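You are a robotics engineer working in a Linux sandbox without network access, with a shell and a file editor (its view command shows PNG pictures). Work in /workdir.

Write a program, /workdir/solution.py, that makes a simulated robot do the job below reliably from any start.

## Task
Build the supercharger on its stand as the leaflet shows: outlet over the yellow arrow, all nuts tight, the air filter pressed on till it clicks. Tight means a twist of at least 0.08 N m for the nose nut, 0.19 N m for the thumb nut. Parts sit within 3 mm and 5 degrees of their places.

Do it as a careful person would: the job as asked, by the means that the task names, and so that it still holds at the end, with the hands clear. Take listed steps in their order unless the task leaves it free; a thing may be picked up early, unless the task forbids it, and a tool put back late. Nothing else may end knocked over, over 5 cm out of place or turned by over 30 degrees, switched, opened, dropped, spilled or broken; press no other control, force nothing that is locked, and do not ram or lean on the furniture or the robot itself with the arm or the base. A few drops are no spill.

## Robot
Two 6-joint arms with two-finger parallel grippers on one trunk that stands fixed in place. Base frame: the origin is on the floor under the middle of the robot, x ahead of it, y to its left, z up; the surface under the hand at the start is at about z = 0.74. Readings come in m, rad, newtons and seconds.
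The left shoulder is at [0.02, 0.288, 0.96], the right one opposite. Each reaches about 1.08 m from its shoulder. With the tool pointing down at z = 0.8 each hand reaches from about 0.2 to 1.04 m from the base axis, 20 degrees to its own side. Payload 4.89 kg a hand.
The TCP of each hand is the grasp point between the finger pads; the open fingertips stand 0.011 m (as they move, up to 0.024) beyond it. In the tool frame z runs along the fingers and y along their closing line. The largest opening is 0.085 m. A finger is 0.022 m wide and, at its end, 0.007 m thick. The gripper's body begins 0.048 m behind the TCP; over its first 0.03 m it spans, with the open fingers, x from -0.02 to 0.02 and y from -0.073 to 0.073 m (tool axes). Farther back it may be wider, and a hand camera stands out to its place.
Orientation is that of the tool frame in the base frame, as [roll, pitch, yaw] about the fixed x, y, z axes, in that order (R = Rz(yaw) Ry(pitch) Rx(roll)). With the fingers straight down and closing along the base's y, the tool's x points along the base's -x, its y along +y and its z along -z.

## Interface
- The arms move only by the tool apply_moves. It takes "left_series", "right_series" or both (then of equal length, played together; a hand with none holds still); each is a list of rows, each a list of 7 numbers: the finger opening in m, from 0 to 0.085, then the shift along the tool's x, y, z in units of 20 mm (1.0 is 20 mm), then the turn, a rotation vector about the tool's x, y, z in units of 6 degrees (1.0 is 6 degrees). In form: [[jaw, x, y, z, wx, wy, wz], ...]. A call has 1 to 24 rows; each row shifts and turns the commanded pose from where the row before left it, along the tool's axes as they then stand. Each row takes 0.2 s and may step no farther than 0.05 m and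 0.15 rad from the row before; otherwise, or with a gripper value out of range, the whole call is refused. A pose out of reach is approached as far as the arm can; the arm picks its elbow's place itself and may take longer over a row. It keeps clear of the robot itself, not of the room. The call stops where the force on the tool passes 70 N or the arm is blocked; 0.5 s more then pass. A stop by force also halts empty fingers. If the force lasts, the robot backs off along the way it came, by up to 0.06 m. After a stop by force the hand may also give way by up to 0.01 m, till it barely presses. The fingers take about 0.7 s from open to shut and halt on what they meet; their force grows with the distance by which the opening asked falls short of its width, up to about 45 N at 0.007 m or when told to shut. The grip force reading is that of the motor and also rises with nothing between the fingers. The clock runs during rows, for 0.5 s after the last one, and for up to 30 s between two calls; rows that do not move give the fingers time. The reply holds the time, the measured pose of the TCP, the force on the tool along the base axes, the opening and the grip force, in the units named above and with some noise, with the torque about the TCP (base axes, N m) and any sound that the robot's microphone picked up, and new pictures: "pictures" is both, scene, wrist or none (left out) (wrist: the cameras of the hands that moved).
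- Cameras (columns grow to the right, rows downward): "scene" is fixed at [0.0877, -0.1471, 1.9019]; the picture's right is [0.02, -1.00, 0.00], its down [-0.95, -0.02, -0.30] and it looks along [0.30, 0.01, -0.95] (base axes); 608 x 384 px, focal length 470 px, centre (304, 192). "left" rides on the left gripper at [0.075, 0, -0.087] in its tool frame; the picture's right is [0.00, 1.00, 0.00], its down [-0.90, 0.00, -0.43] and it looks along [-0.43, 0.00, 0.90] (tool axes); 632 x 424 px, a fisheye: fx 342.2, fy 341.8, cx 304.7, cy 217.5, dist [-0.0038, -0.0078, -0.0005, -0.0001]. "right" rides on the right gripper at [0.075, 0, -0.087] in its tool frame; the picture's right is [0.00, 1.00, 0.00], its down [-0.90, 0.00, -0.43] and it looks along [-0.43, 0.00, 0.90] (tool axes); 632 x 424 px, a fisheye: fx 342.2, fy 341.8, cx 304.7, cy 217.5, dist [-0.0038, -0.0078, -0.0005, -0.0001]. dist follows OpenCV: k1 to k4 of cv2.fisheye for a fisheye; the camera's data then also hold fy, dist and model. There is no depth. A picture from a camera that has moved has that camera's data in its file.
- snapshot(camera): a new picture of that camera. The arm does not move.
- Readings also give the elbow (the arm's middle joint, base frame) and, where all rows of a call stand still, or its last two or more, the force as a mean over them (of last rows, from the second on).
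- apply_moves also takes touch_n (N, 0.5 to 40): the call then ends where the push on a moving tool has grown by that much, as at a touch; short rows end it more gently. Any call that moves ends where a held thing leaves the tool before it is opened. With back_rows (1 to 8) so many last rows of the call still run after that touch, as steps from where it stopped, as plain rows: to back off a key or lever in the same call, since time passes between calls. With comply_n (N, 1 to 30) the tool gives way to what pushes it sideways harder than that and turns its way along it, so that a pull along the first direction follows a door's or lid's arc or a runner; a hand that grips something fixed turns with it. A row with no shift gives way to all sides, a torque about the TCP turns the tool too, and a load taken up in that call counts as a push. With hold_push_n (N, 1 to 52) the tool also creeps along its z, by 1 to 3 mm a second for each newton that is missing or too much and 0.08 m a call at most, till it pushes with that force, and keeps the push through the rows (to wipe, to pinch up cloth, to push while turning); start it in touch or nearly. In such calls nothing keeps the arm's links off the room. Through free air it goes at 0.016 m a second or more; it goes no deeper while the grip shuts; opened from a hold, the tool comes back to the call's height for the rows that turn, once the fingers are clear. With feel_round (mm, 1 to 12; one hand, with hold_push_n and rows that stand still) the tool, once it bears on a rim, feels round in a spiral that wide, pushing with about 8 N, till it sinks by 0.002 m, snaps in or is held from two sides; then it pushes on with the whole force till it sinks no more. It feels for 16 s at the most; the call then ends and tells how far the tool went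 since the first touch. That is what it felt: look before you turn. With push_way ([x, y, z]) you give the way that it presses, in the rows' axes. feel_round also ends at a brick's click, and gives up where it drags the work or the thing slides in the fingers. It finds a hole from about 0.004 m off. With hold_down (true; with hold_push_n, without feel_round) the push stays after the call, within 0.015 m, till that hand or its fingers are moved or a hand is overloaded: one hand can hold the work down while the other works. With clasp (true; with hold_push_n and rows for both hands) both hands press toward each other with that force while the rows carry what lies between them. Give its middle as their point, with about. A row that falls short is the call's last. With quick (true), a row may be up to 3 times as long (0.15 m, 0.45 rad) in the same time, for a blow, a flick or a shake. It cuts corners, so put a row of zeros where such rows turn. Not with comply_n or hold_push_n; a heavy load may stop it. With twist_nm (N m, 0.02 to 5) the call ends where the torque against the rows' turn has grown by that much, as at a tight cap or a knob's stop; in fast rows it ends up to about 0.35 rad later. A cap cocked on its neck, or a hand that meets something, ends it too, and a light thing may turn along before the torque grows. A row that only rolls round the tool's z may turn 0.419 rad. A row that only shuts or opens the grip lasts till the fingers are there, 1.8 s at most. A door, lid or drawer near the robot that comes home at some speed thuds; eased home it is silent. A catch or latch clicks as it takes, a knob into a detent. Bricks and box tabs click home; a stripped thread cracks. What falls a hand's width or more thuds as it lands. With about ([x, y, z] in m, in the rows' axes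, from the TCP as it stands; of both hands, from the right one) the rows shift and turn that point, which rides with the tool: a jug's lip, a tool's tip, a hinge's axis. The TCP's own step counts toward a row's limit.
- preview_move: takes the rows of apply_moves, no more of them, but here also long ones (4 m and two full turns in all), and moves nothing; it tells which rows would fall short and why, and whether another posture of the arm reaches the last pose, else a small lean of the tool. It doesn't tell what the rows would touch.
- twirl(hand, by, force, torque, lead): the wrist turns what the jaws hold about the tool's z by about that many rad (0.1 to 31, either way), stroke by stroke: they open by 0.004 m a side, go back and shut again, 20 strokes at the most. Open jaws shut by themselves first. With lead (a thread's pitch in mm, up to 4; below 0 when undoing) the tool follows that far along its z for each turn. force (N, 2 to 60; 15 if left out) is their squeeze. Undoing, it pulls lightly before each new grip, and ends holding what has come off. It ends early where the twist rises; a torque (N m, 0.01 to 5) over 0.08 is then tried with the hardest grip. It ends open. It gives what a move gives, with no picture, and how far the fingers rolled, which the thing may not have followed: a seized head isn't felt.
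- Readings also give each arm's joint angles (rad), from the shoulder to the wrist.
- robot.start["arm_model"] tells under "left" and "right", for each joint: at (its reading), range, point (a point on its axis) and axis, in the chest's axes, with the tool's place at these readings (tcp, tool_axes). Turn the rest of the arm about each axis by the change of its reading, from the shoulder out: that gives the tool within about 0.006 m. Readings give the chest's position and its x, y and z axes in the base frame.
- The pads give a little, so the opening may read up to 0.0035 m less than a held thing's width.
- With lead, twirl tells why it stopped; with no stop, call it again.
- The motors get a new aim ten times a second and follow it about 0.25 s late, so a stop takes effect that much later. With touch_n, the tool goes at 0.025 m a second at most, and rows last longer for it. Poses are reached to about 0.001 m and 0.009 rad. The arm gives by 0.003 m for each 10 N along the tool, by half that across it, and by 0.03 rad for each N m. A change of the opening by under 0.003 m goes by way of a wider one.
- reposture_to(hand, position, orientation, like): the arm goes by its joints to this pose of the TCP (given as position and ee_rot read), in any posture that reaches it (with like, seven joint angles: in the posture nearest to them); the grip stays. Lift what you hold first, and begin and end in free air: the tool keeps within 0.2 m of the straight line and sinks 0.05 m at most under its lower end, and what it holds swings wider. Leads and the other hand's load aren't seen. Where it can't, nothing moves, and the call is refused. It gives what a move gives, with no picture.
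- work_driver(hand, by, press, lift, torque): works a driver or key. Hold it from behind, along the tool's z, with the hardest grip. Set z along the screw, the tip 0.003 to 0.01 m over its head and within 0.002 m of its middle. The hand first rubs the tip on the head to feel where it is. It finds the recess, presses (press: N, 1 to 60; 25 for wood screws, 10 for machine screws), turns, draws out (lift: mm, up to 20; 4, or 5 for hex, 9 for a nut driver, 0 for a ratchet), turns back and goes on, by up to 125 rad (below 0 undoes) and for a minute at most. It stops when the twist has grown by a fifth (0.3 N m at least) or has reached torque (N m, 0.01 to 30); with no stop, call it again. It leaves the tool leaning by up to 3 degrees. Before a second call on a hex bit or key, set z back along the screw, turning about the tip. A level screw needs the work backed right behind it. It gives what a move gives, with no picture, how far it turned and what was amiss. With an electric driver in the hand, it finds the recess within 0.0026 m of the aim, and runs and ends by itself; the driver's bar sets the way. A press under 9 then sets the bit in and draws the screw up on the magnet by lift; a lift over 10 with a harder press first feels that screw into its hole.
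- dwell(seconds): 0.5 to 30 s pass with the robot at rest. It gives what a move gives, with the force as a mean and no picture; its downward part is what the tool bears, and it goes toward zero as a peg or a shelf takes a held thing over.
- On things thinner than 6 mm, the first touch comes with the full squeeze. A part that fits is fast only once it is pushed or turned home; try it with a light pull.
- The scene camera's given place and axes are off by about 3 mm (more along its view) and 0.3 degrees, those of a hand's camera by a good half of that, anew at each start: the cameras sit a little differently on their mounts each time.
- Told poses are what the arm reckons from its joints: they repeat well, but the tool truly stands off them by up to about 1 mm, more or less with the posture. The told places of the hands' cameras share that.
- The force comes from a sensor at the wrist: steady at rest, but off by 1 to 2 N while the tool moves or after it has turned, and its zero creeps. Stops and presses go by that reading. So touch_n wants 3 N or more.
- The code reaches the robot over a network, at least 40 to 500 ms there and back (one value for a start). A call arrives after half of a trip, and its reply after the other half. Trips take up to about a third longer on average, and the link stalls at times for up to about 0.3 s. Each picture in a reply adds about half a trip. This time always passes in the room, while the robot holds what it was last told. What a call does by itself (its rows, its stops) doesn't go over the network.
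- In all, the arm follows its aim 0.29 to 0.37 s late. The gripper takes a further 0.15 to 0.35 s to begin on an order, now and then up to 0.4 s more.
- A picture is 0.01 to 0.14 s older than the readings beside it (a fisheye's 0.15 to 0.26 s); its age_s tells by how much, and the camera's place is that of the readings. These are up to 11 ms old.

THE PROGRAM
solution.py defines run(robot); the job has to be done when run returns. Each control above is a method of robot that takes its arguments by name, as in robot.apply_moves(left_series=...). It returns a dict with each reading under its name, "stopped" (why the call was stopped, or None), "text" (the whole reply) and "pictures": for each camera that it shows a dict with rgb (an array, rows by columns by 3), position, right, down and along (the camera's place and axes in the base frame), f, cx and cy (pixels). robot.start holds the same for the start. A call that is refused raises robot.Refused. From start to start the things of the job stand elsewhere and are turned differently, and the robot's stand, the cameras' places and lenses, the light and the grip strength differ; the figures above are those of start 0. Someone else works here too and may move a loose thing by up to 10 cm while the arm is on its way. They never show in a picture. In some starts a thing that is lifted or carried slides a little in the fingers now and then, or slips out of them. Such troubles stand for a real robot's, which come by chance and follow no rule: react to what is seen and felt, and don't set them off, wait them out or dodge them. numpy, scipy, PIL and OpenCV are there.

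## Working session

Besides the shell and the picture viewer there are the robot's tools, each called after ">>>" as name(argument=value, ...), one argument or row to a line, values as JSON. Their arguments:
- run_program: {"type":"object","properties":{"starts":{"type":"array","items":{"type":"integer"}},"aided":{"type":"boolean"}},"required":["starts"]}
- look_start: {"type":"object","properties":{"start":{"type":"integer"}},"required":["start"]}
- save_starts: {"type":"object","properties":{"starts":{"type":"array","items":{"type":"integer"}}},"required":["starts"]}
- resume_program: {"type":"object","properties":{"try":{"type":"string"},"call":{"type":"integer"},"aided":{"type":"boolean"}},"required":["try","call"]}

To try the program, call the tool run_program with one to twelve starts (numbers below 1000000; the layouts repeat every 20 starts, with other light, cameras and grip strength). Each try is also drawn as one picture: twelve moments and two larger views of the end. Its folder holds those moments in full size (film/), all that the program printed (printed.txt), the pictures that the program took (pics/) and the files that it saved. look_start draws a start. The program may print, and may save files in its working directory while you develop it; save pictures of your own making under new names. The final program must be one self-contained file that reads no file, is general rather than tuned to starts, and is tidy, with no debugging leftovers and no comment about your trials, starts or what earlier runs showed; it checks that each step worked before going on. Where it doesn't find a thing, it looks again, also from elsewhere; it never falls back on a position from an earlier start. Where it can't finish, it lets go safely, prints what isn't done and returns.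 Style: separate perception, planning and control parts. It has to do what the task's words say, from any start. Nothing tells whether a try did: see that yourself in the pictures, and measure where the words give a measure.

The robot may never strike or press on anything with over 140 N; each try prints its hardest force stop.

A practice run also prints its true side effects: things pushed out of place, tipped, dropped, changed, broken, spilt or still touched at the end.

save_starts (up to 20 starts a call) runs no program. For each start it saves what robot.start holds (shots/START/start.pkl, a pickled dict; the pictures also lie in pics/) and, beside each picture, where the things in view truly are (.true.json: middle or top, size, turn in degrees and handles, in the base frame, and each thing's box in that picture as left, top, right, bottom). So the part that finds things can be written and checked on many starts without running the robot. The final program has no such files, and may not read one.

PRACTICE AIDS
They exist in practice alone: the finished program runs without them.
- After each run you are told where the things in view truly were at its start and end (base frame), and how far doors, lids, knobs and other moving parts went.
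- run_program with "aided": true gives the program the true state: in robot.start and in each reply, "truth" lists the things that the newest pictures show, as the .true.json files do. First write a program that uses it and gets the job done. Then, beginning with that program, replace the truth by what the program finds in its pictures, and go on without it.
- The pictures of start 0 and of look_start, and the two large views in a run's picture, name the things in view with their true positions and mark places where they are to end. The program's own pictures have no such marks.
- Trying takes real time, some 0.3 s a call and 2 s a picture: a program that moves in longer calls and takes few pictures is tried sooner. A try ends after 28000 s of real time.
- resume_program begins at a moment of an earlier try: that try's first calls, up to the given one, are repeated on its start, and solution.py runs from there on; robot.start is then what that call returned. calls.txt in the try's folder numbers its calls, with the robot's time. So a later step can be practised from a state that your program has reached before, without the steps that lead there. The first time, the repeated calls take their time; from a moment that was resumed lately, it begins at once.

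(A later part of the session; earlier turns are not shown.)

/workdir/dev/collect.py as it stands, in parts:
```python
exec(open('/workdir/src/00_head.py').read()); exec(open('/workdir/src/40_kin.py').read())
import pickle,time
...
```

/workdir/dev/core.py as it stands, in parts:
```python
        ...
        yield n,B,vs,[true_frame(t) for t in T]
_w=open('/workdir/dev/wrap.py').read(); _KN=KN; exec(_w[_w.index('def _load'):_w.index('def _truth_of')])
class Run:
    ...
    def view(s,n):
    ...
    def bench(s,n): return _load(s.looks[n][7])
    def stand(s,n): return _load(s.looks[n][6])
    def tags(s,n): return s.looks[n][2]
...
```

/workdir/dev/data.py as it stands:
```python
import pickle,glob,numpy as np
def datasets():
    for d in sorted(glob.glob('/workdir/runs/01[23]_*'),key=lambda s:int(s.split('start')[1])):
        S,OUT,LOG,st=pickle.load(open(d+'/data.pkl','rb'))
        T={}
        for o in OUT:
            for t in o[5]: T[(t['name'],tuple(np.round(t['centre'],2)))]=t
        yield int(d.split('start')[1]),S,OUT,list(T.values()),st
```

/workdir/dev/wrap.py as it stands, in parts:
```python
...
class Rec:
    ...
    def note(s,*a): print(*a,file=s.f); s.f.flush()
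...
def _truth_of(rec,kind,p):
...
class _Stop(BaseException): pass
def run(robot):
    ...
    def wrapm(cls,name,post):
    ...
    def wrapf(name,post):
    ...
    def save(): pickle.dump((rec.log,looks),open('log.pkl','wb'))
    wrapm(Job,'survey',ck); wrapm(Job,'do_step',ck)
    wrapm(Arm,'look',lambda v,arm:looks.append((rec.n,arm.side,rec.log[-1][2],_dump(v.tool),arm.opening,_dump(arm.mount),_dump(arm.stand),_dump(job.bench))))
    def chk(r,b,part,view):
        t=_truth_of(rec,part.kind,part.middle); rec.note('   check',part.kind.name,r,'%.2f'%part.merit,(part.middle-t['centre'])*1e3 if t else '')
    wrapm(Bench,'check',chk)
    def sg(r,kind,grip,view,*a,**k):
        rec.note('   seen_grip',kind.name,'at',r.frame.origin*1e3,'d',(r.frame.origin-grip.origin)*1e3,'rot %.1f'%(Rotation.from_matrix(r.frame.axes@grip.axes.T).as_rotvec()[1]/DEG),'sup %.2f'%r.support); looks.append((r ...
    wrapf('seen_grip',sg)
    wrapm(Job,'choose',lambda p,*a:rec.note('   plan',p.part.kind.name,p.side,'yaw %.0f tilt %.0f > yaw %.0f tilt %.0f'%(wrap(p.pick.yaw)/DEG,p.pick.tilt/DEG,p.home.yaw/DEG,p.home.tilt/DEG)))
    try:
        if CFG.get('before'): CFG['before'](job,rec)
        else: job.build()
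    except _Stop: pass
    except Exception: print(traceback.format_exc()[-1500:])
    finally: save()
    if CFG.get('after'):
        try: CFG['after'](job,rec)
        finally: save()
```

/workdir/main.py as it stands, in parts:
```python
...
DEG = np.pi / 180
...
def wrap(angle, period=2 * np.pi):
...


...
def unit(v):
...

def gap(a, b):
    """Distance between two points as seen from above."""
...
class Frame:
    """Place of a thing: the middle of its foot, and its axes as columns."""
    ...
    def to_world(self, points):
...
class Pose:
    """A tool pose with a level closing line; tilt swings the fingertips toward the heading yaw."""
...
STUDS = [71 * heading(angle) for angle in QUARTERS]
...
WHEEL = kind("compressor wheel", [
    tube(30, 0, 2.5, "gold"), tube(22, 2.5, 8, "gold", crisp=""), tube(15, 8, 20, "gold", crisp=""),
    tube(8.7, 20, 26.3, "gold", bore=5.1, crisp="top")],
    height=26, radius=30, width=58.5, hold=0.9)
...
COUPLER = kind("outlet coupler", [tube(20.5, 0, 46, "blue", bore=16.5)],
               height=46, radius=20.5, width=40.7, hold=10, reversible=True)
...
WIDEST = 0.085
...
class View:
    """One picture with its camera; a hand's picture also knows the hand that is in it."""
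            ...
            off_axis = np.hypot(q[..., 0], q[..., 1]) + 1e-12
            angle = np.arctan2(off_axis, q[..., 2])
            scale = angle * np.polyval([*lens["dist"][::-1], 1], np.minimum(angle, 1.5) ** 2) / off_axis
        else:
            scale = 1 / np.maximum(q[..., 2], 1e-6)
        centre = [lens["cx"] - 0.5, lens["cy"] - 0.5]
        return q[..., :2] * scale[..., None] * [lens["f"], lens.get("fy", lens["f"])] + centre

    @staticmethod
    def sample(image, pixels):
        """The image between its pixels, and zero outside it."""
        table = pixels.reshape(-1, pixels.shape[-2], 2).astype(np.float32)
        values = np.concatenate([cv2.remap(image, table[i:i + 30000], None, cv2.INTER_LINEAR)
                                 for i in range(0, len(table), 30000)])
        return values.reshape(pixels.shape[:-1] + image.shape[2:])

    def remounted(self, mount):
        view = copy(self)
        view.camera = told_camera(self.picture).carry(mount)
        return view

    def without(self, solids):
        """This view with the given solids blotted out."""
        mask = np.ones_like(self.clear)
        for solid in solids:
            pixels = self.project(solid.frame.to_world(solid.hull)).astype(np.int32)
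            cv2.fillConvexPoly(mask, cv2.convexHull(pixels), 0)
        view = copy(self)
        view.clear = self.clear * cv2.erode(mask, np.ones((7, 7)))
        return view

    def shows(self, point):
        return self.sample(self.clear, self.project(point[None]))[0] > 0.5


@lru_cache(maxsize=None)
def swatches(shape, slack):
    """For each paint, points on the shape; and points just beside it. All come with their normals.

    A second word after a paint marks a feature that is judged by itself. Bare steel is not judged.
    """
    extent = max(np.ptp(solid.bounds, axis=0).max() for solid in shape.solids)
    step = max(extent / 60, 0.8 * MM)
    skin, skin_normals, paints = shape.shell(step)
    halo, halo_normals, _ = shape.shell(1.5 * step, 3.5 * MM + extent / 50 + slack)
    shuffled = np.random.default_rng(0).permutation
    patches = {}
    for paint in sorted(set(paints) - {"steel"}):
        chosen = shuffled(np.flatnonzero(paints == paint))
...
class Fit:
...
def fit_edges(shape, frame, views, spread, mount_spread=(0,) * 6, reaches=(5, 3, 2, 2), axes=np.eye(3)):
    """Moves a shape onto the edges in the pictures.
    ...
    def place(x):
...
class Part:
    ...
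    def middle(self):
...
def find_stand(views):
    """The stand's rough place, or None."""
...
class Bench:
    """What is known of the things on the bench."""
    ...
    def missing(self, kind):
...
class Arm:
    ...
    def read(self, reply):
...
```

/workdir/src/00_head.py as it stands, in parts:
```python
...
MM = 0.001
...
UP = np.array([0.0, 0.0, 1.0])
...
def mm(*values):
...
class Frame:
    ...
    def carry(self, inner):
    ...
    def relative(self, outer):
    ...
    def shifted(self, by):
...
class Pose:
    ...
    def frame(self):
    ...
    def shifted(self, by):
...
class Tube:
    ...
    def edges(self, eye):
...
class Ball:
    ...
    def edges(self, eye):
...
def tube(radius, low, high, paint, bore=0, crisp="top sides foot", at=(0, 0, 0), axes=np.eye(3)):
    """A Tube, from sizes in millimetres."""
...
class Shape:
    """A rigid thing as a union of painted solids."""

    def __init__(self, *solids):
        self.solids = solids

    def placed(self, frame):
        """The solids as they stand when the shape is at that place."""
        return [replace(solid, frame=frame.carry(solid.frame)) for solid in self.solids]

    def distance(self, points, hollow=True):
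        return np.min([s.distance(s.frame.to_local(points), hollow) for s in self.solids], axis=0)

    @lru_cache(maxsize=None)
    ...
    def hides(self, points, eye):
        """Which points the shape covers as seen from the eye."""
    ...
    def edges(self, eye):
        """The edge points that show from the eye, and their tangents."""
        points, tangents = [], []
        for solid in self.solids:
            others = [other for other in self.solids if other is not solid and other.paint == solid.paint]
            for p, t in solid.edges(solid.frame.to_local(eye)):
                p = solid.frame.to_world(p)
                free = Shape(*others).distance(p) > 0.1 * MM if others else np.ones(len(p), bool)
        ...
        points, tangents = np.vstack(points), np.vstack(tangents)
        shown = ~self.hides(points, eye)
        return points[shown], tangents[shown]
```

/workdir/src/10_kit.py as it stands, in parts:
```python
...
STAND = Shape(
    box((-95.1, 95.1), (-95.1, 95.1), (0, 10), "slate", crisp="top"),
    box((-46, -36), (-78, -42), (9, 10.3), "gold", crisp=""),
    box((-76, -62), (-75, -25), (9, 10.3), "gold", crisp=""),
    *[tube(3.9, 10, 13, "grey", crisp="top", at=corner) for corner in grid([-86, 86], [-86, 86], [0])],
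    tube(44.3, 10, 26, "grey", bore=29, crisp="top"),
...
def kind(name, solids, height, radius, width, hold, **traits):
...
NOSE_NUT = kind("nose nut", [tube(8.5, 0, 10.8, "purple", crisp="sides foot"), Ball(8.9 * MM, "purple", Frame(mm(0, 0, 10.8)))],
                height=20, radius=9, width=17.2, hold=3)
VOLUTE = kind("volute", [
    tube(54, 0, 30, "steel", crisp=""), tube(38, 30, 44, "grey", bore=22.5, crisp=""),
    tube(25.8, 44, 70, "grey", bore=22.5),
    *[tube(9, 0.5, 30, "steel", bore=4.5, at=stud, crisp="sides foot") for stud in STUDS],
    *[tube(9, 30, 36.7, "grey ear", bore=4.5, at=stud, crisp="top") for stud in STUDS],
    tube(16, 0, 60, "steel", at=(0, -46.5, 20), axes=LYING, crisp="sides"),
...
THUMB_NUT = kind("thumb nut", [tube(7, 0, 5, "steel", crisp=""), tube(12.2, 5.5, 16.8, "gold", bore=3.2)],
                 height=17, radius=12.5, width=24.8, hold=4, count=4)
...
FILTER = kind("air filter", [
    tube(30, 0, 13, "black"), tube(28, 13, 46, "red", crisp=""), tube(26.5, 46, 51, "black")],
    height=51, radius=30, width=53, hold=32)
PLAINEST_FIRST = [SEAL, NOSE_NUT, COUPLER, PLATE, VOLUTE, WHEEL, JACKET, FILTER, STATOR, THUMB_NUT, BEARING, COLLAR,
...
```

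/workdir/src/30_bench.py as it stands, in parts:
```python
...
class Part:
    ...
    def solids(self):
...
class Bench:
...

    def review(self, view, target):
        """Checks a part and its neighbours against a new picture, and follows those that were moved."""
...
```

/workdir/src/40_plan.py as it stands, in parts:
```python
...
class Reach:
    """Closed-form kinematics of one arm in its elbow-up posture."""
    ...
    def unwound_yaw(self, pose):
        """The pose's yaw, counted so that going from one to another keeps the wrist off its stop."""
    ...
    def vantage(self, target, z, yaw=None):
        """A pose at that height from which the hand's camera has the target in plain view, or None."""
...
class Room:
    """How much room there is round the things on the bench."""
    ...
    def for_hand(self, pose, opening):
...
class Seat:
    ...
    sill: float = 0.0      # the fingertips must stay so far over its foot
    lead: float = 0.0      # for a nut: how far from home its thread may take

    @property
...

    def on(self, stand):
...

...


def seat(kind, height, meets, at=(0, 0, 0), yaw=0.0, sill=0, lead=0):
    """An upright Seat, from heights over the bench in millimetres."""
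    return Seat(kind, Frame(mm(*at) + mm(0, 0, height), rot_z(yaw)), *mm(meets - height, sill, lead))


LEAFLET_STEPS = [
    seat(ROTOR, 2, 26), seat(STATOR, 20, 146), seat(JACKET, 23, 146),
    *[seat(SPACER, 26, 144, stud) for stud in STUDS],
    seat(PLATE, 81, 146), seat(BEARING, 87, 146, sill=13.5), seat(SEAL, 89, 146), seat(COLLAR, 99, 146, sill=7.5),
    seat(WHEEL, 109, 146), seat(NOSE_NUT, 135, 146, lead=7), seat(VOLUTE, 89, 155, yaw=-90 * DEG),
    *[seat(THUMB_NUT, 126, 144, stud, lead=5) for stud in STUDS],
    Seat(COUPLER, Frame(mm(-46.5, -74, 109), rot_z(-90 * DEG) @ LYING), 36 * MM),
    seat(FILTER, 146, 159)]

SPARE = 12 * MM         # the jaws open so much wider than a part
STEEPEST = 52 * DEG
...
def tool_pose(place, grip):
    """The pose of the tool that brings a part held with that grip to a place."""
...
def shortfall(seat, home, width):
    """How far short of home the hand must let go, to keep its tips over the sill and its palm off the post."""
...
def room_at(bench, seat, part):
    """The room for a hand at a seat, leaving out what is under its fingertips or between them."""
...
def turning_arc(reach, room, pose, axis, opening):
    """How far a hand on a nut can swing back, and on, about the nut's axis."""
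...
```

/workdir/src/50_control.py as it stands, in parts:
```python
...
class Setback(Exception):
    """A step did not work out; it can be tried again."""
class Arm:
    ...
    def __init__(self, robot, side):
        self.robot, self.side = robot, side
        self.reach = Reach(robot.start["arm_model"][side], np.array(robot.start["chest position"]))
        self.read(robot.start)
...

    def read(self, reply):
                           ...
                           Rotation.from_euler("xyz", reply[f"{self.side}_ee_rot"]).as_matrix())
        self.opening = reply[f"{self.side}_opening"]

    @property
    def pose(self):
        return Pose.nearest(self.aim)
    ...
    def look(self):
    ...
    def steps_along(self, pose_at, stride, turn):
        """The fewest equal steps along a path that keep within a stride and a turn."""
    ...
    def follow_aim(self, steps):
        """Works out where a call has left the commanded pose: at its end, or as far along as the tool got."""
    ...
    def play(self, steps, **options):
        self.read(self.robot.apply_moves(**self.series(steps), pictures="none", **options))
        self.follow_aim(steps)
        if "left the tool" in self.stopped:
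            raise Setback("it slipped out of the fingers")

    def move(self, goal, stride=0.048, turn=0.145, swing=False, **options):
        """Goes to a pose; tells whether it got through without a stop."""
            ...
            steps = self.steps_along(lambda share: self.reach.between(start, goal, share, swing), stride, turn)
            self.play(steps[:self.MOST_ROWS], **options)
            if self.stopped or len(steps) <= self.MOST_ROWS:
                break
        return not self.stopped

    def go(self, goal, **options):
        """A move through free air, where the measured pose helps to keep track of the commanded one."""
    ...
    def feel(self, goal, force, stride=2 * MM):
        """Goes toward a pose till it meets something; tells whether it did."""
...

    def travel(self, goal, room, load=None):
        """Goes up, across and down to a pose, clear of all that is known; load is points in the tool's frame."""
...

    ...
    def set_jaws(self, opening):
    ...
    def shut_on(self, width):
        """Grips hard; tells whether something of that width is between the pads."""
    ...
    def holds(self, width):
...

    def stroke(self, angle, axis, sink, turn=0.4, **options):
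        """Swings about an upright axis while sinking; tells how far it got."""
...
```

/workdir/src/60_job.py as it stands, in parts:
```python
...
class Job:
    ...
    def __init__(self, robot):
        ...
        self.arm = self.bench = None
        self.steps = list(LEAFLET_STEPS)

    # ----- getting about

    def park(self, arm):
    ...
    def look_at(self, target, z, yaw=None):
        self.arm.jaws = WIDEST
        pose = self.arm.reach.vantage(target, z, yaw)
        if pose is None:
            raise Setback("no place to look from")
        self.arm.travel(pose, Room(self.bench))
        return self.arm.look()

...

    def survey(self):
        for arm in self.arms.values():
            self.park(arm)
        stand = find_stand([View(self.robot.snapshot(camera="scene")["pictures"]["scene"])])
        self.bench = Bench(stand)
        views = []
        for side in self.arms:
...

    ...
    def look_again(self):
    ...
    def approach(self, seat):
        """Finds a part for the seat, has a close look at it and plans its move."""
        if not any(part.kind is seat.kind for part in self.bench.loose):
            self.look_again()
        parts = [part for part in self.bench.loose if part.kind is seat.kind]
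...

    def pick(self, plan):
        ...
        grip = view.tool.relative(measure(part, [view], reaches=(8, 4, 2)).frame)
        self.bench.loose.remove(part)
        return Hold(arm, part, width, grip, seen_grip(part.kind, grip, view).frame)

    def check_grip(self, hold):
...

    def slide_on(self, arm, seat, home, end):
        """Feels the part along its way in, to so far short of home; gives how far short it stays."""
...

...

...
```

```bash
cd /workdir && python3 - <<'E'
def sub(f,a,b,n=1):
    s=open(f).read(); assert s.count(a)>=1,(f,a); open(f,'w').write(s.replace(a,b) if n==0 else s.replace(a,b,n))
sub('src/10_kit.py','''    tube(30, 0, 13, "black"), tube(28, 13, 46, "red", crisp=""), tube(26.5, 46, 51, "black")],
    height=51,''','''    tube(29.5, 1, 13, "black"), tube(28, 13, 50, "red", crisp=""), tube(25.9, 50, 54.5, "black")],
    height=55,''')
# occlusion by other things
sub('src/00_head.py','''    """A rigid thing as a union of painted solids."""

    def __init__(self, *solids):
        self.solids = solids
''','''    """A rigid thing as a union of painted solids; other solids round it may hide some of its edges."""

    def __init__(self, *solids, among=()):
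        self.solids, self.among = solids, among
''')
sub('src/00_head.py','shown = ~self.hides(points, eye)','shown = ~Shape(*self.solids, *self.among).hides(points, eye)')
sub('src/30_bench.py','''    def review(self''','''    def seating(self, kind, place, way_out, views):
        """How well the pictures show a part at a place on the stand, and how far it stands off along the way out."""
        assembly = Shape(*STAND.placed(self.stand), *[solid for part in self.seated for solid in part.solids])
        shape = Shape(*kind.shape.solids, among=assembly.placed(place.inverse))
        axes = Rotation.align_vectors([way_out], [UP])[0].as_matrix()
        fit = fit_edges(shape, place, views, [0.3 * MM, 0.3 * MM, 2 * MM, 0, 0, 0], reaches=(4, 3, 2), axes=axes)
        return fit.support, float((fit.frame.origin - place.origin) @ way_out)

    def review(self''')
sub('src/40_plan.py','''seat(NOSE_NUT, 135, 146, lead=7), seat(VOLUTE''','''seat(NOSE_NUT, 135.5, 146, lead=6.3), seat(VOLUTE''')
sub('src/40_plan.py','seat(THUMB_NUT, 126, 144, stud, lead=5)','seat(THUMB_NUT, 124.5, 144, stud, lead=6.5)')
sub('src/40_plan.py','mm(-46.5, -74, 109)','mm(-46.5, -74.8, 108)')
sub('src/40_plan.py','seat(FILTER, 146, 159)','seat(FILTER, 147, 159)')
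E
cat > tmp/a.py <<'E'
exec(open("dev/core.py").read())
for d in ('016','019'):
    R=Run(d)
    for n in R.looks:
        if R.tags(n)[:3]==['look','look_at','install']:
            v=R.view(n); B=R.bench(n); i=len(B.seated)-1; S=R.stand(n)
            for p in B.seated: p.frame=S.carry(B.stand.relative(p.frame))
            B.stand=S; p=B.seated.pop(); st=LEAFLET_STEPS[i].on(S); t0=time.time()
            f=min(st.choices,key=lambda c:np.linalg.norm(c.axes-p.frame.axes))
            out=['%.2f %+.1f'%(a,b*1e3) for a,b in (B.seating(p.kind,f.shifted(st.way_out*o*MM),st.way_out,[v]) for o in (0,-4,-8,10))]
            B.seated.append(p)
            if i<19: nx=LEAFLET_STEPS[i+1].on(S); out.append('next %.2f %+.1f'%tuple(np.array(B.seating(nx.kind,nx.frame,nx.way_out,[v]))*[1,1e3]))
            print(n,p.kind.name,' | '.join(out),'%.1fs'%((time.time()-t0)/5))
E
python3 tmp/a.py
```

```text
61 rotor 0.91 -1.4 | 0.93 +2.1 | 0.88 +5.8 | 0.66 -0.8 | next 0.53 +2.8 0.1s
88 stator 0.89 +0.9 | 0.90 +4.3 | 0.88 +7.8 | 0.85 -7.6 | next 0.59 -3.9 0.1s
135 cooling jacket 0.86 -1.1 | 0.88 +2.7 | 0.86 +6.4 | 0.54 -0.4 | next 0.23 +0.3 0.1s
161 spacer 0.88 +0.3 | 0.87 +3.1 | 0.88 +6.0 | 0.86 -6.9 | next 0.27 -2.2 0.0s
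188 spacer 0.95 -0.6 | 0.94 +2.4 | 0.95 +5.1 | 0.74 +0.3 | next 0.49 -0.6 0.0s
214 spacer 0.25 -3.6 | 0.28 -0.5 | 0.35 +1.6 | 0.15 +0.7 | next 0.42 -1.9 0.0s
241 spacer 0.76 -0.2 | 0.74 +2.6 | 0.77 +5.6 | 0.64 +1.8 | next 0.35 -0.8 0.1s
271 back plate 0.79 +0.3 | 0.79 +4.1 | 0.77 +7.8 | 0.55 -3.7 | next 0.70 -1.4 0.1s
297 bearing 0.75 -0.0 | 0.79 +1.6 | 0.71 -1.6 | 0.76 -2.9 | next 0.33 -4.8 0.1s
328 seal ring 0.90 -0.1 | 0.89 +3.9 | 0.86 +7.6 | 0.54 -1.2 | next 0.66 +2.7 0.1s
353 shaft collar 0.86 +0.8 | 0.85 +3.9 | 0.59 +1.9 | 0.65 +1.7 | next 0.55 +0.2 0.0s
380 compressor wheel 0.98 -1.6 | 0.99 +2.3 | 1.00 +6.2 | 0.44 +1.5 | next 0.61 -0.7 0.1s
405 nose nut 0.63 +4.4 | 0.58 +0.6 | 0.48 +0.6 | 0.84 -1.1 | next 0.29 +0.3 0.1s
442 nose nut 0.93 +3.9 | 0.92 +7.6 | 0.52 +2.9 | 0.58 +2.8 | next 0.28 -0.1 0.1s
468 volute 0.83 +0.1 | 0.52 -2.0 | 0.50 +1.1 | 0.42 -0.4 | next 0.33 +0.6 0.2s
572 thumb nut 0.88 +0.2 | 0.90 +4.0 | 0.90 +7.4 | 0.49 -3.9 | next 0.29 +0.3 0.1s
665 thumb nut 0.90 +0.3 | 0.87 +4.0 | 0.71 +2.9 | 0.56 -4.0 | next 0.00 +0.0 0.1s
762 thumb nut 0.80 -0.3 | 0.82 +3.7 | 0.59 -0.9 | 0.53 -0.3 | next 0.47 +0.3 0.1s
841 thumb nut 0.84 +2.1 | 0.80 +5.6 | 0.62 +4.6 | 0.62 +0.0 | next 0.32 +0.1 0.1s
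893 outlet coupler 0.82 +0.7 | 0.69 +0.4 | 0.51 +0.2 | 0.39 +0.6 | next 0.36 -0.4 0.1s
954 air filter 0.97 -0.6 | 0.97 +3.4 | 0.69 +1.0 | 0.43 +0.5 0.1s
```

```bash
cd /workdir && python3 - <<'E'
def sub(f,a,b):
    s=open(f).read(); assert s.count(a)==1,(f,a,s.count(a)); open(f,'w').write(s.replace(a,b))
f='src/40_plan.py'
sub(f,'''    lead: float = 0.0      # for a nut: how far from home its thread may take
''','''    lead: float = 0.0      # for a nut: how far from home its thread takes
    twist: float = 0.0     # for a nut: the twist that counts as tight, in N m
''')
sub(f,'sill=0, lead=0):','sill=0, lead=0, twist=0.0):')
sub(f,'*mm(meets - height, sill, lead))','*mm(meets - height, sill, lead), twist)')
sub(f,'''    seat(WHEEL, 109, 146), seat(NOSE_NUT, 135.5, 146, lead=6.3), seat(VOLUTE, 89, 155, yaw=-90 * DEG),
    *[seat(THUMB_NUT, 124.5, 144, stud, lead=6.5) for stud in STUDS],''','''    seat(WHEEL, 109, 146), seat(NOSE_NUT, 135.5, 146, lead=6.3, twist=0.08), seat(VOLUTE, 89, 155, yaw=-90 * DEG),
    *[seat(THUMB_NUT, 124.5, 144, stud, lead=6.5, twist=0.19) for stud in STUDS],''')
sub(f,'SPARE = 12 * MM ','PITCH = 1 * MM\nSPARE = 12 * MM ')
f='src/50_control.py'
sub(f,'''        self.reach = Reach(''','''        self.heard = set()         # sounds since the last part was picked
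        self.reach = Reach(''')
sub(f,'''        self.opening = reply[f"{self.side}_opening"]
''','''        self.opening = reply[f"{self.side}_opening"]
        self.force = np.array(reply[f"{self.side}_ft_force"])
        self.heard |= {sound for sound in ("snap", "click", "crack") if sound in str(reply.get("heard"))}
''')
sub(f,'''        self.follow_aim(steps)
        if "left the tool" in self.stopped:
            raise Setback("it slipped out of the fingers")
''','''        self.follow_aim(steps)
''')
sub(f,'''            self.play(steps[:self.MOST_ROWS], **options)
            if self.stopped or''','''            self.play(steps[:self.MOST_ROWS], **options)
            if "left the tool" in self.stopped:
                raise Setback("it slipped out of the fingers")
            if self.stopped or''')
sub(f,'''    def travel(self''','''    def give_way(self, along):
        """The commanded pose, moved aside by what pushes the tool across a direction."""
        push = self.force - (self.force @ along) * along
        return self.pose.shifted(unit(push) * np.clip((np.linalg.norm(push) - 2) * 0.25 * MM, 0, 1.5 * MM))

    def feel_round(self, way):
        """Searches for the hole with what the hand holds, pressing that way."""
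        self.play(np.zeros((2, 6)), hold_push_n=10, feel_round=5, push_way=(way @ self.aim.axes).tolist())
        self.aim = Frame(self.frame.origin, self.aim.axes)

    def travel(self''')
s=open(f).read(); s=s[:s.index('    def stroke(self')]+'''    def stroke(self, angle, axis, sink=0.0):
        """Swings about an upright axis while sinking; tells how far it got."""
        start = self.pose
        yaw = self.reach.unwound_yaw(start)
        steps = self.steps_along(lambda share: start.swung(share * angle, axis).shifted(-share * sink * UP), 0.04, 0.4)
        self.play(steps[:self.MOST_ROWS], quick=True)
        return self.reach.unwound_yaw(self.pose) - yaw

    def twist(self, axis):
        """The torque on the tool about an upright axis; it grows as a nut resists tightening."""
        return self.reply[f"{self.side}_ft_torque"][2] + np.cross(self.frame.origin - axis, self.force)[2]

    def tighten(self, axis, width, target):
        """Turns a nut on in small steps with the hardest grip, till it takes that twist; gives the most that it took."""
        self.set_jaws(self.jaws)
        slack = most = self.twist(axis)
        self.shut_on(width)
        for _ in range(30):
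            self.stroke(-0.03, axis)
            most = max(most, self.twist(axis))
            if most - slack > target:
                break
        self.set_jaws(width + 8 * MM)
        return most - max(slack, self.twist(axis))
'''
open(f,'w').write(s)
f='src/60_job.py'
sub(f,'''        self.steps = list(LEAFLET_STEPS)
''','''        self.steps = list(LEAFLET_STEPS)
        self.doubts = []
''')
sub(f,'''        self.arm.jaws = WIDEST
        pose = self.arm.reach.vantage(target, z, yaw)
        if pose is None:
            raise Setback("no place to look from")
        self.arm.travel(pose, Room(self.bench))
''','''        self.arm.jaws, room = WIDEST, Room(self.bench)
        poses = (self.arm.reach.vantage(target, z + rise, yaw) for rise in (0, 0.03, 0.06, 0.09))
        pose = next((pose for pose in poses if pose and room.for_hand(pose, WIDEST) > 15 * MM), None)
        if pose is None:
            raise Setback("there is no place to look from")
        self.arm.travel(pose, room)
''')
sub(f,'''    def survey(self):
        for arm in self.arms.values():
            self.park(arm)
        stand = find_stand([View(self.robot.snapshot(camera="scene")["pictures"]["scene"])])
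        self.bench = Bench(stand)
''','''    def locate_stand(self):
        """Looks for the stand with the scene camera, and failing that with each hand's."""
        stand = find_stand([View(self.robot.snapshot(camera="scene")["pictures"]["scene"])])
        for arm in self.arms.values():
            if not stand:
                arm.go(Pose(np.array([0.55, arm.reach.base[1] / 3, 1.15]), 0.0, 15 * DEG), swing=True)
                stand = find_stand([arm.look()])
                self.park(arm)
        if not stand:
            raise Setback("the stand is not to be seen")
        return stand

    def survey(self):
        for arm in self.arms.values():
            self.park(arm)
        self.bench = Bench(self.locate_stand())
''')
sub(f,'''        if not any(part.kind is seat.kind for part in self.bench.loose):
            self.look_again()''','''        if self.bench.missing(seat.kind):
            self.look_again()''')
sub(f,'''        self.bench.loose.remove(part)
''','''        self.bench.loose.remove(part)
        arm.heard.clear()
''')
s=open(f).read(); s=s[:s.index('    def slide_on(self')]+'''    @staticmethod
    def slide_on(arm, seat, home, end):
        """Feels the part along its way in, to so far short of home; gives how far short it stays."""
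        def short(point):
            return float((point - home.p) @ seat.way_out)

        start, felt_round = arm.pose, False
        for _ in range(12):
            before = short(arm.frame.origin)
            way, stride = next(((way, stride) for way, stride in ((seat.stroke - 16 * MM, 2 * MM), (end + 5 * MM, 5 * MM))
                                if end < way < before - 2 * MM), (end, 2 * MM))
            beyond = 3 * MM * (way <= seat.lead)
            touched = arm.feel(start.shifted(seat.way_out * (way - beyond - short(start.p))), 8, stride)
            now = short(arm.frame.origin)
            if now < end + 1.5 * MM and (touched or way == end):
                break
            if touched and before - now < MM:
                if felt_round:
                    break
                arm.feel_round(-seat.way_out)
                felt_round = True
            start = arm.give_way(seat.way_out) if touched else arm.pose
        return short(arm.frame.origin)

    @staticmethod
    def press(arm, seat, force):
        """Pushes a part on along its way with that force, and eases off again."""
        arm.feel(arm.pose.shifted(-seat.way_out * 0.02), force, MM)
        arm.move(arm.pose.shifted(arm.force @ seat.way_out * 0.15 * MM * seat.way_out))

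    def click_on(self, arm, seat):
        for force in (15, 25, 35):
            if not arm.heard & {"snap", "click"}:
                self.press(arm, seat, force)
        if not arm.heard & {"snap", "click"} and not arm.feel(arm.pose.shifted(seat.way_out * 5 * MM), 5, MM):
            raise Setback("it did not click on")

    def screw(self, hold, seat, home):
        """Runs a nut down with a light grip, which slips once it is down, and then tightens it; gives its twist."""
        arm, axis, wide = hold.arm, seat.frame.origin, hold.width + 8 * MM
        back, on = turning_arc(arm.reach, room_at(self.bench, seat, None), arm.pose, axis, wide)
        swung, due, twist = 0.0, 2 * np.pi * (seat.lead / PITCH + 0.3), 0.0
        for _ in range(40):
            if due > 0:
                arm.set_jaws(hold.width - 3 * MM)
                sink = np.clip(arm.pose.p[2] - home.p[2], 0, (swung - on) / (2 * np.pi) * PITCH)
                turned = arm.stroke(on - swung, axis, sink)
                swung, due = swung + turned, due + turned
                arm.set_jaws(wide)
                swung += arm.stroke((back if due > 0 else min(back, on + 3)) - swung, axis)
                continue
            yaw = arm.reach.unwound_yaw(arm.pose)
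            twist = max(twist, arm.tighten(axis, hold.width, seat.twist + 0.09))
            swung += arm.reach.unwound_yaw(arm.pose) - yaw
            if twist > seat.twist + 0.04 or not arm.heard.isdisjoint({"crack"}):
                break
            due = 2.0
        return twist

    @staticmethod
    def let_go(arm):
        arm.set_jaws(max(arm.jaws, arm.opening + SPARE))
        arm.move(arm.pose.shifted(-arm.aim.axes[:, 2] * 0.03), stride=0.02)

    def put_back(self, hold, seat):
        """Draws a part off its seat and sets it down where it came from."""
        arm, rest = hold.arm, tool_pose(hold.part.frame, hold.grip)
        if gap(hold.frame.origin, seat.frame.origin) < seat.stroke + hold.part.kind.height + 0.02:
            off = seat.stroke + 0.015 - (hold.frame.origin - seat.frame.origin) @ seat.way_out
            arm.feel(arm.pose.shifted(seat.way_out * max(off, 0)), 25, 5 * MM)
        arm.travel(rest.shifted(0.03 * UP), Room(self.bench), hold.load)
        arm.feel(rest.shifted(-2 * MM * UP), 5)
        self.bench.loose.append(hold.part)

    def fit(self, hold, seat, place):
        """Takes a held part home, and makes it fast if it is a nut or clicks on."""
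        arm, name = hold.arm, seat.kind.name
        home = self.carry(hold, seat, place)
        end = max(shortfall(seat, home, hold.width), seat.lead)
        short = self.slide_on(arm, seat, home, end)
        falls_home = seat.frame.upright and not seat.lead and short < seat.stroke - 8 * MM
        if short > end + 3 * MM and not falls_home:
            raise Setback("it would not go on")
        if seat.kind is FILTER:
            self.click_on(arm, seat)
        elif seat.kind is COUPLER:
            self.press(arm, seat, 15)
        elif seat.lead:
            twist = self.screw(hold, seat, home)
            if twist < seat.twist or "crack" in arm.heard:
                self.doubts.append(f"a {name} is not tight: it took {twist:.2f} N m")

    def confirm(self, seat, place):
        """Makes sure by eye that a part that was let go sits at its place."""
        arm, kind = self.arm, seat.kind
        part, yaw = Part(kind, place), arm.pose.yaw
        for turn in (0, 80 * DEG, -80 * DEG):
            view = self.look_at(part.middle, part.middle[2] + 0.08, yaw + turn) if turn else arm.look()
            support, off = self.bench.seating(kind, place, seat.way_out, [view])
            if support > 0.6 and off < 3 * MM:
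                return
        self.doubts.append(f"a {kind.name} could not be seen at its place")

    def install(self, step):
        plan = self.approach(step.on(self.bench.stand))
        arm = self.arm
        seat = step.on(arm.stand)
        place = arm.stand.carry(self.bench.stand.relative(plan.place))
        hold = self.pick(plan)
        try:
            self.fit(hold, seat, place)
        except Setback:
            if arm.holds(hold.width) and "left the tool" not in arm.stopped:
                self.put_back(hold, seat)
            raise
        self.let_go(arm)
        self.confirm(seat, place)
        self.bench.seated.append(Part(seat.kind, plan.place))

    def do_step(self, step):
        for _ in range(self.TRIES):
            try:
                return self.install(step)
            except (Setback, self.robot.Refused) as setback:
                print(f"{step.kind.name}: {setback}")
                self.let_go(self.arm)
        raise Setback(f"the {step.kind.name} could not be fitted")

    def build(self):
        try:
            if not self.bench:
                self.survey()
            while self.steps:
                self.do_step(self.steps[0])
                self.steps.pop(0)
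        except (Setback, self.robot.Refused) as setback:
            print(f"Stopped: {setback}. Not done: {', '.join(step.kind.name for step in self.steps)}.")
        if self.arm:
            self.park(self.arm)
        for doubt in self.doubts:
            print(f"Not sure of this: {doubt}.")


def run(robot):
    Job(robot).build()
'''
open(f,'w').write(s)
f='dev/wrap.py'
sub(f,"    wrapf('seen_grip',sg)\n","""    wrapf('seen_grip',sg)
    wrapm(Bench,'seating',lambda r,b,k,*a:rec.note('   seating',k.name,'%.2f %+.1f'%(r[0],r[1]*1e3)))
    wrapm(Arm,'tighten',lambda r,*a:rec.note('   twist %.2f'%r))
    _so=Job.slide_on
    def so(arm,seat,home,end):
        r=_so(arm,seat,home,end); rec.note('   slid',seat.kind.name,'short %.1f end %.1f'%(r*1e3,end*1e3)); return r
    Job.slide_on=staticmethod(so)
    def pr(*a): rec.note('   PRINT',*a); sys.stdout.write('%d '%rec.n+' '.join(map(str,a))+'\\n')
    globals()['print']=lambda *a,**k: pr(*a) if not k else __import__('builtins').print(*a,**k)
""")
sub(f,"""'sup %.2f'%r.support); looks""","""'sup %.2f'%r.support,tr(kind,r.frame,view)); looks""")
sub(f,"    def sg(","""    def tr(kind,grip,view):
        m=view.tool.carry(grip).to_world(UP*kind.height/2); t=_truth_of(rec,kind,m)
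        return 'true-seen %s tilt %s'%((np.array(t['centre'])-m)@view.tool.axes*1e3,t['tilt']) if t else ''
    def sg(""")
E
cat tmp/p.py | head -30
```

```text
exec(open("dev/core.py").read())
import json
for n in ([int(a) for a in sys.argv[1:]] or range(20)):
    st=pickle.load(open(f'shots/{n}/start.pkl','rb')); T=json.load(open(glob.glob(f'shots/{n}/pics/*scene*.true.json')[0]))['things']
    RE={s:Reach(st['arm_model'][s],np.array(st['chest position'])) for s in ('left','right')}
    parts=[]
    for t in T:
        if TN.get(t['name'],t['name']) not in KN: continue
        k,f=true_frame(t)
        if k is SPACER and not f.upright: m=Part(k,f).middle; f=f.turned(rot_z(np.pi/2),m)
        parts.append(Part(k,f))
    ro=[p for p in parts if p.kind is ROTOR]
    if not ro: print(n,'no rotor');continue
    B=Bench(Frame(at_height(ro[0].frame.origin+[-.085,-.165,0],.74))); B.loose=parts; B.rack=Frame(at_height(ro[0].frame.origin,.74))
    out=[];side='right';t0=time.time()
    for s in LEAFLET_STEPS:
        s=s.on(B.stand); c=[p for p in B.loose if p.kind is s.kind]
        if not c: c=[Part(s.kind,Frame(B.stand.origin+[-.1,-.5,0]))]; B.loose+=c
        pl=[x for x in (plan_move(B,RE,p,s,side) for p in c) if x]
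        if not pl: out.append(s.kind.name[-6:]+':NONE'); B.loose.remove(c[0]); B.seated.append(Part(s.kind,s.frame)); continue
        pl=min(pl,key=lambda x:x.cost); side=pl.side; home=tool_pose(pl.place,pl.pick.frame.relative(pl.part.frame))
        r1=Room(B,pl.part,lambda P:P[:,2]>lowest_tip(pl.pick,pl.width)-MM).for_hand(pl.pick,pl.width+SPARE)
        if abs(pl.pick.tilt)>.01 or r1<.008 or len(sys.argv)>1: out.append('%s:%s t%.0f r%.0f'%(s.kind.name[-6:],side[0],pl.pick.tilt/DEG,r1*1e3)+(' y%.0f>%.0f d%.0f c%.1f'%(wrap(pl.pick.yaw)/DEG,home.yaw/DEG,shortfall(s,home,pl.width)*1e3,pl.cost) if len(sys.argv)>1 else ''))
        B.loose.remove(pl.part); B.seated.append(Part(s.kind,s.frame))
    print(n,'%.0fs'%(time.time()-t0),' | '.join(out))
```

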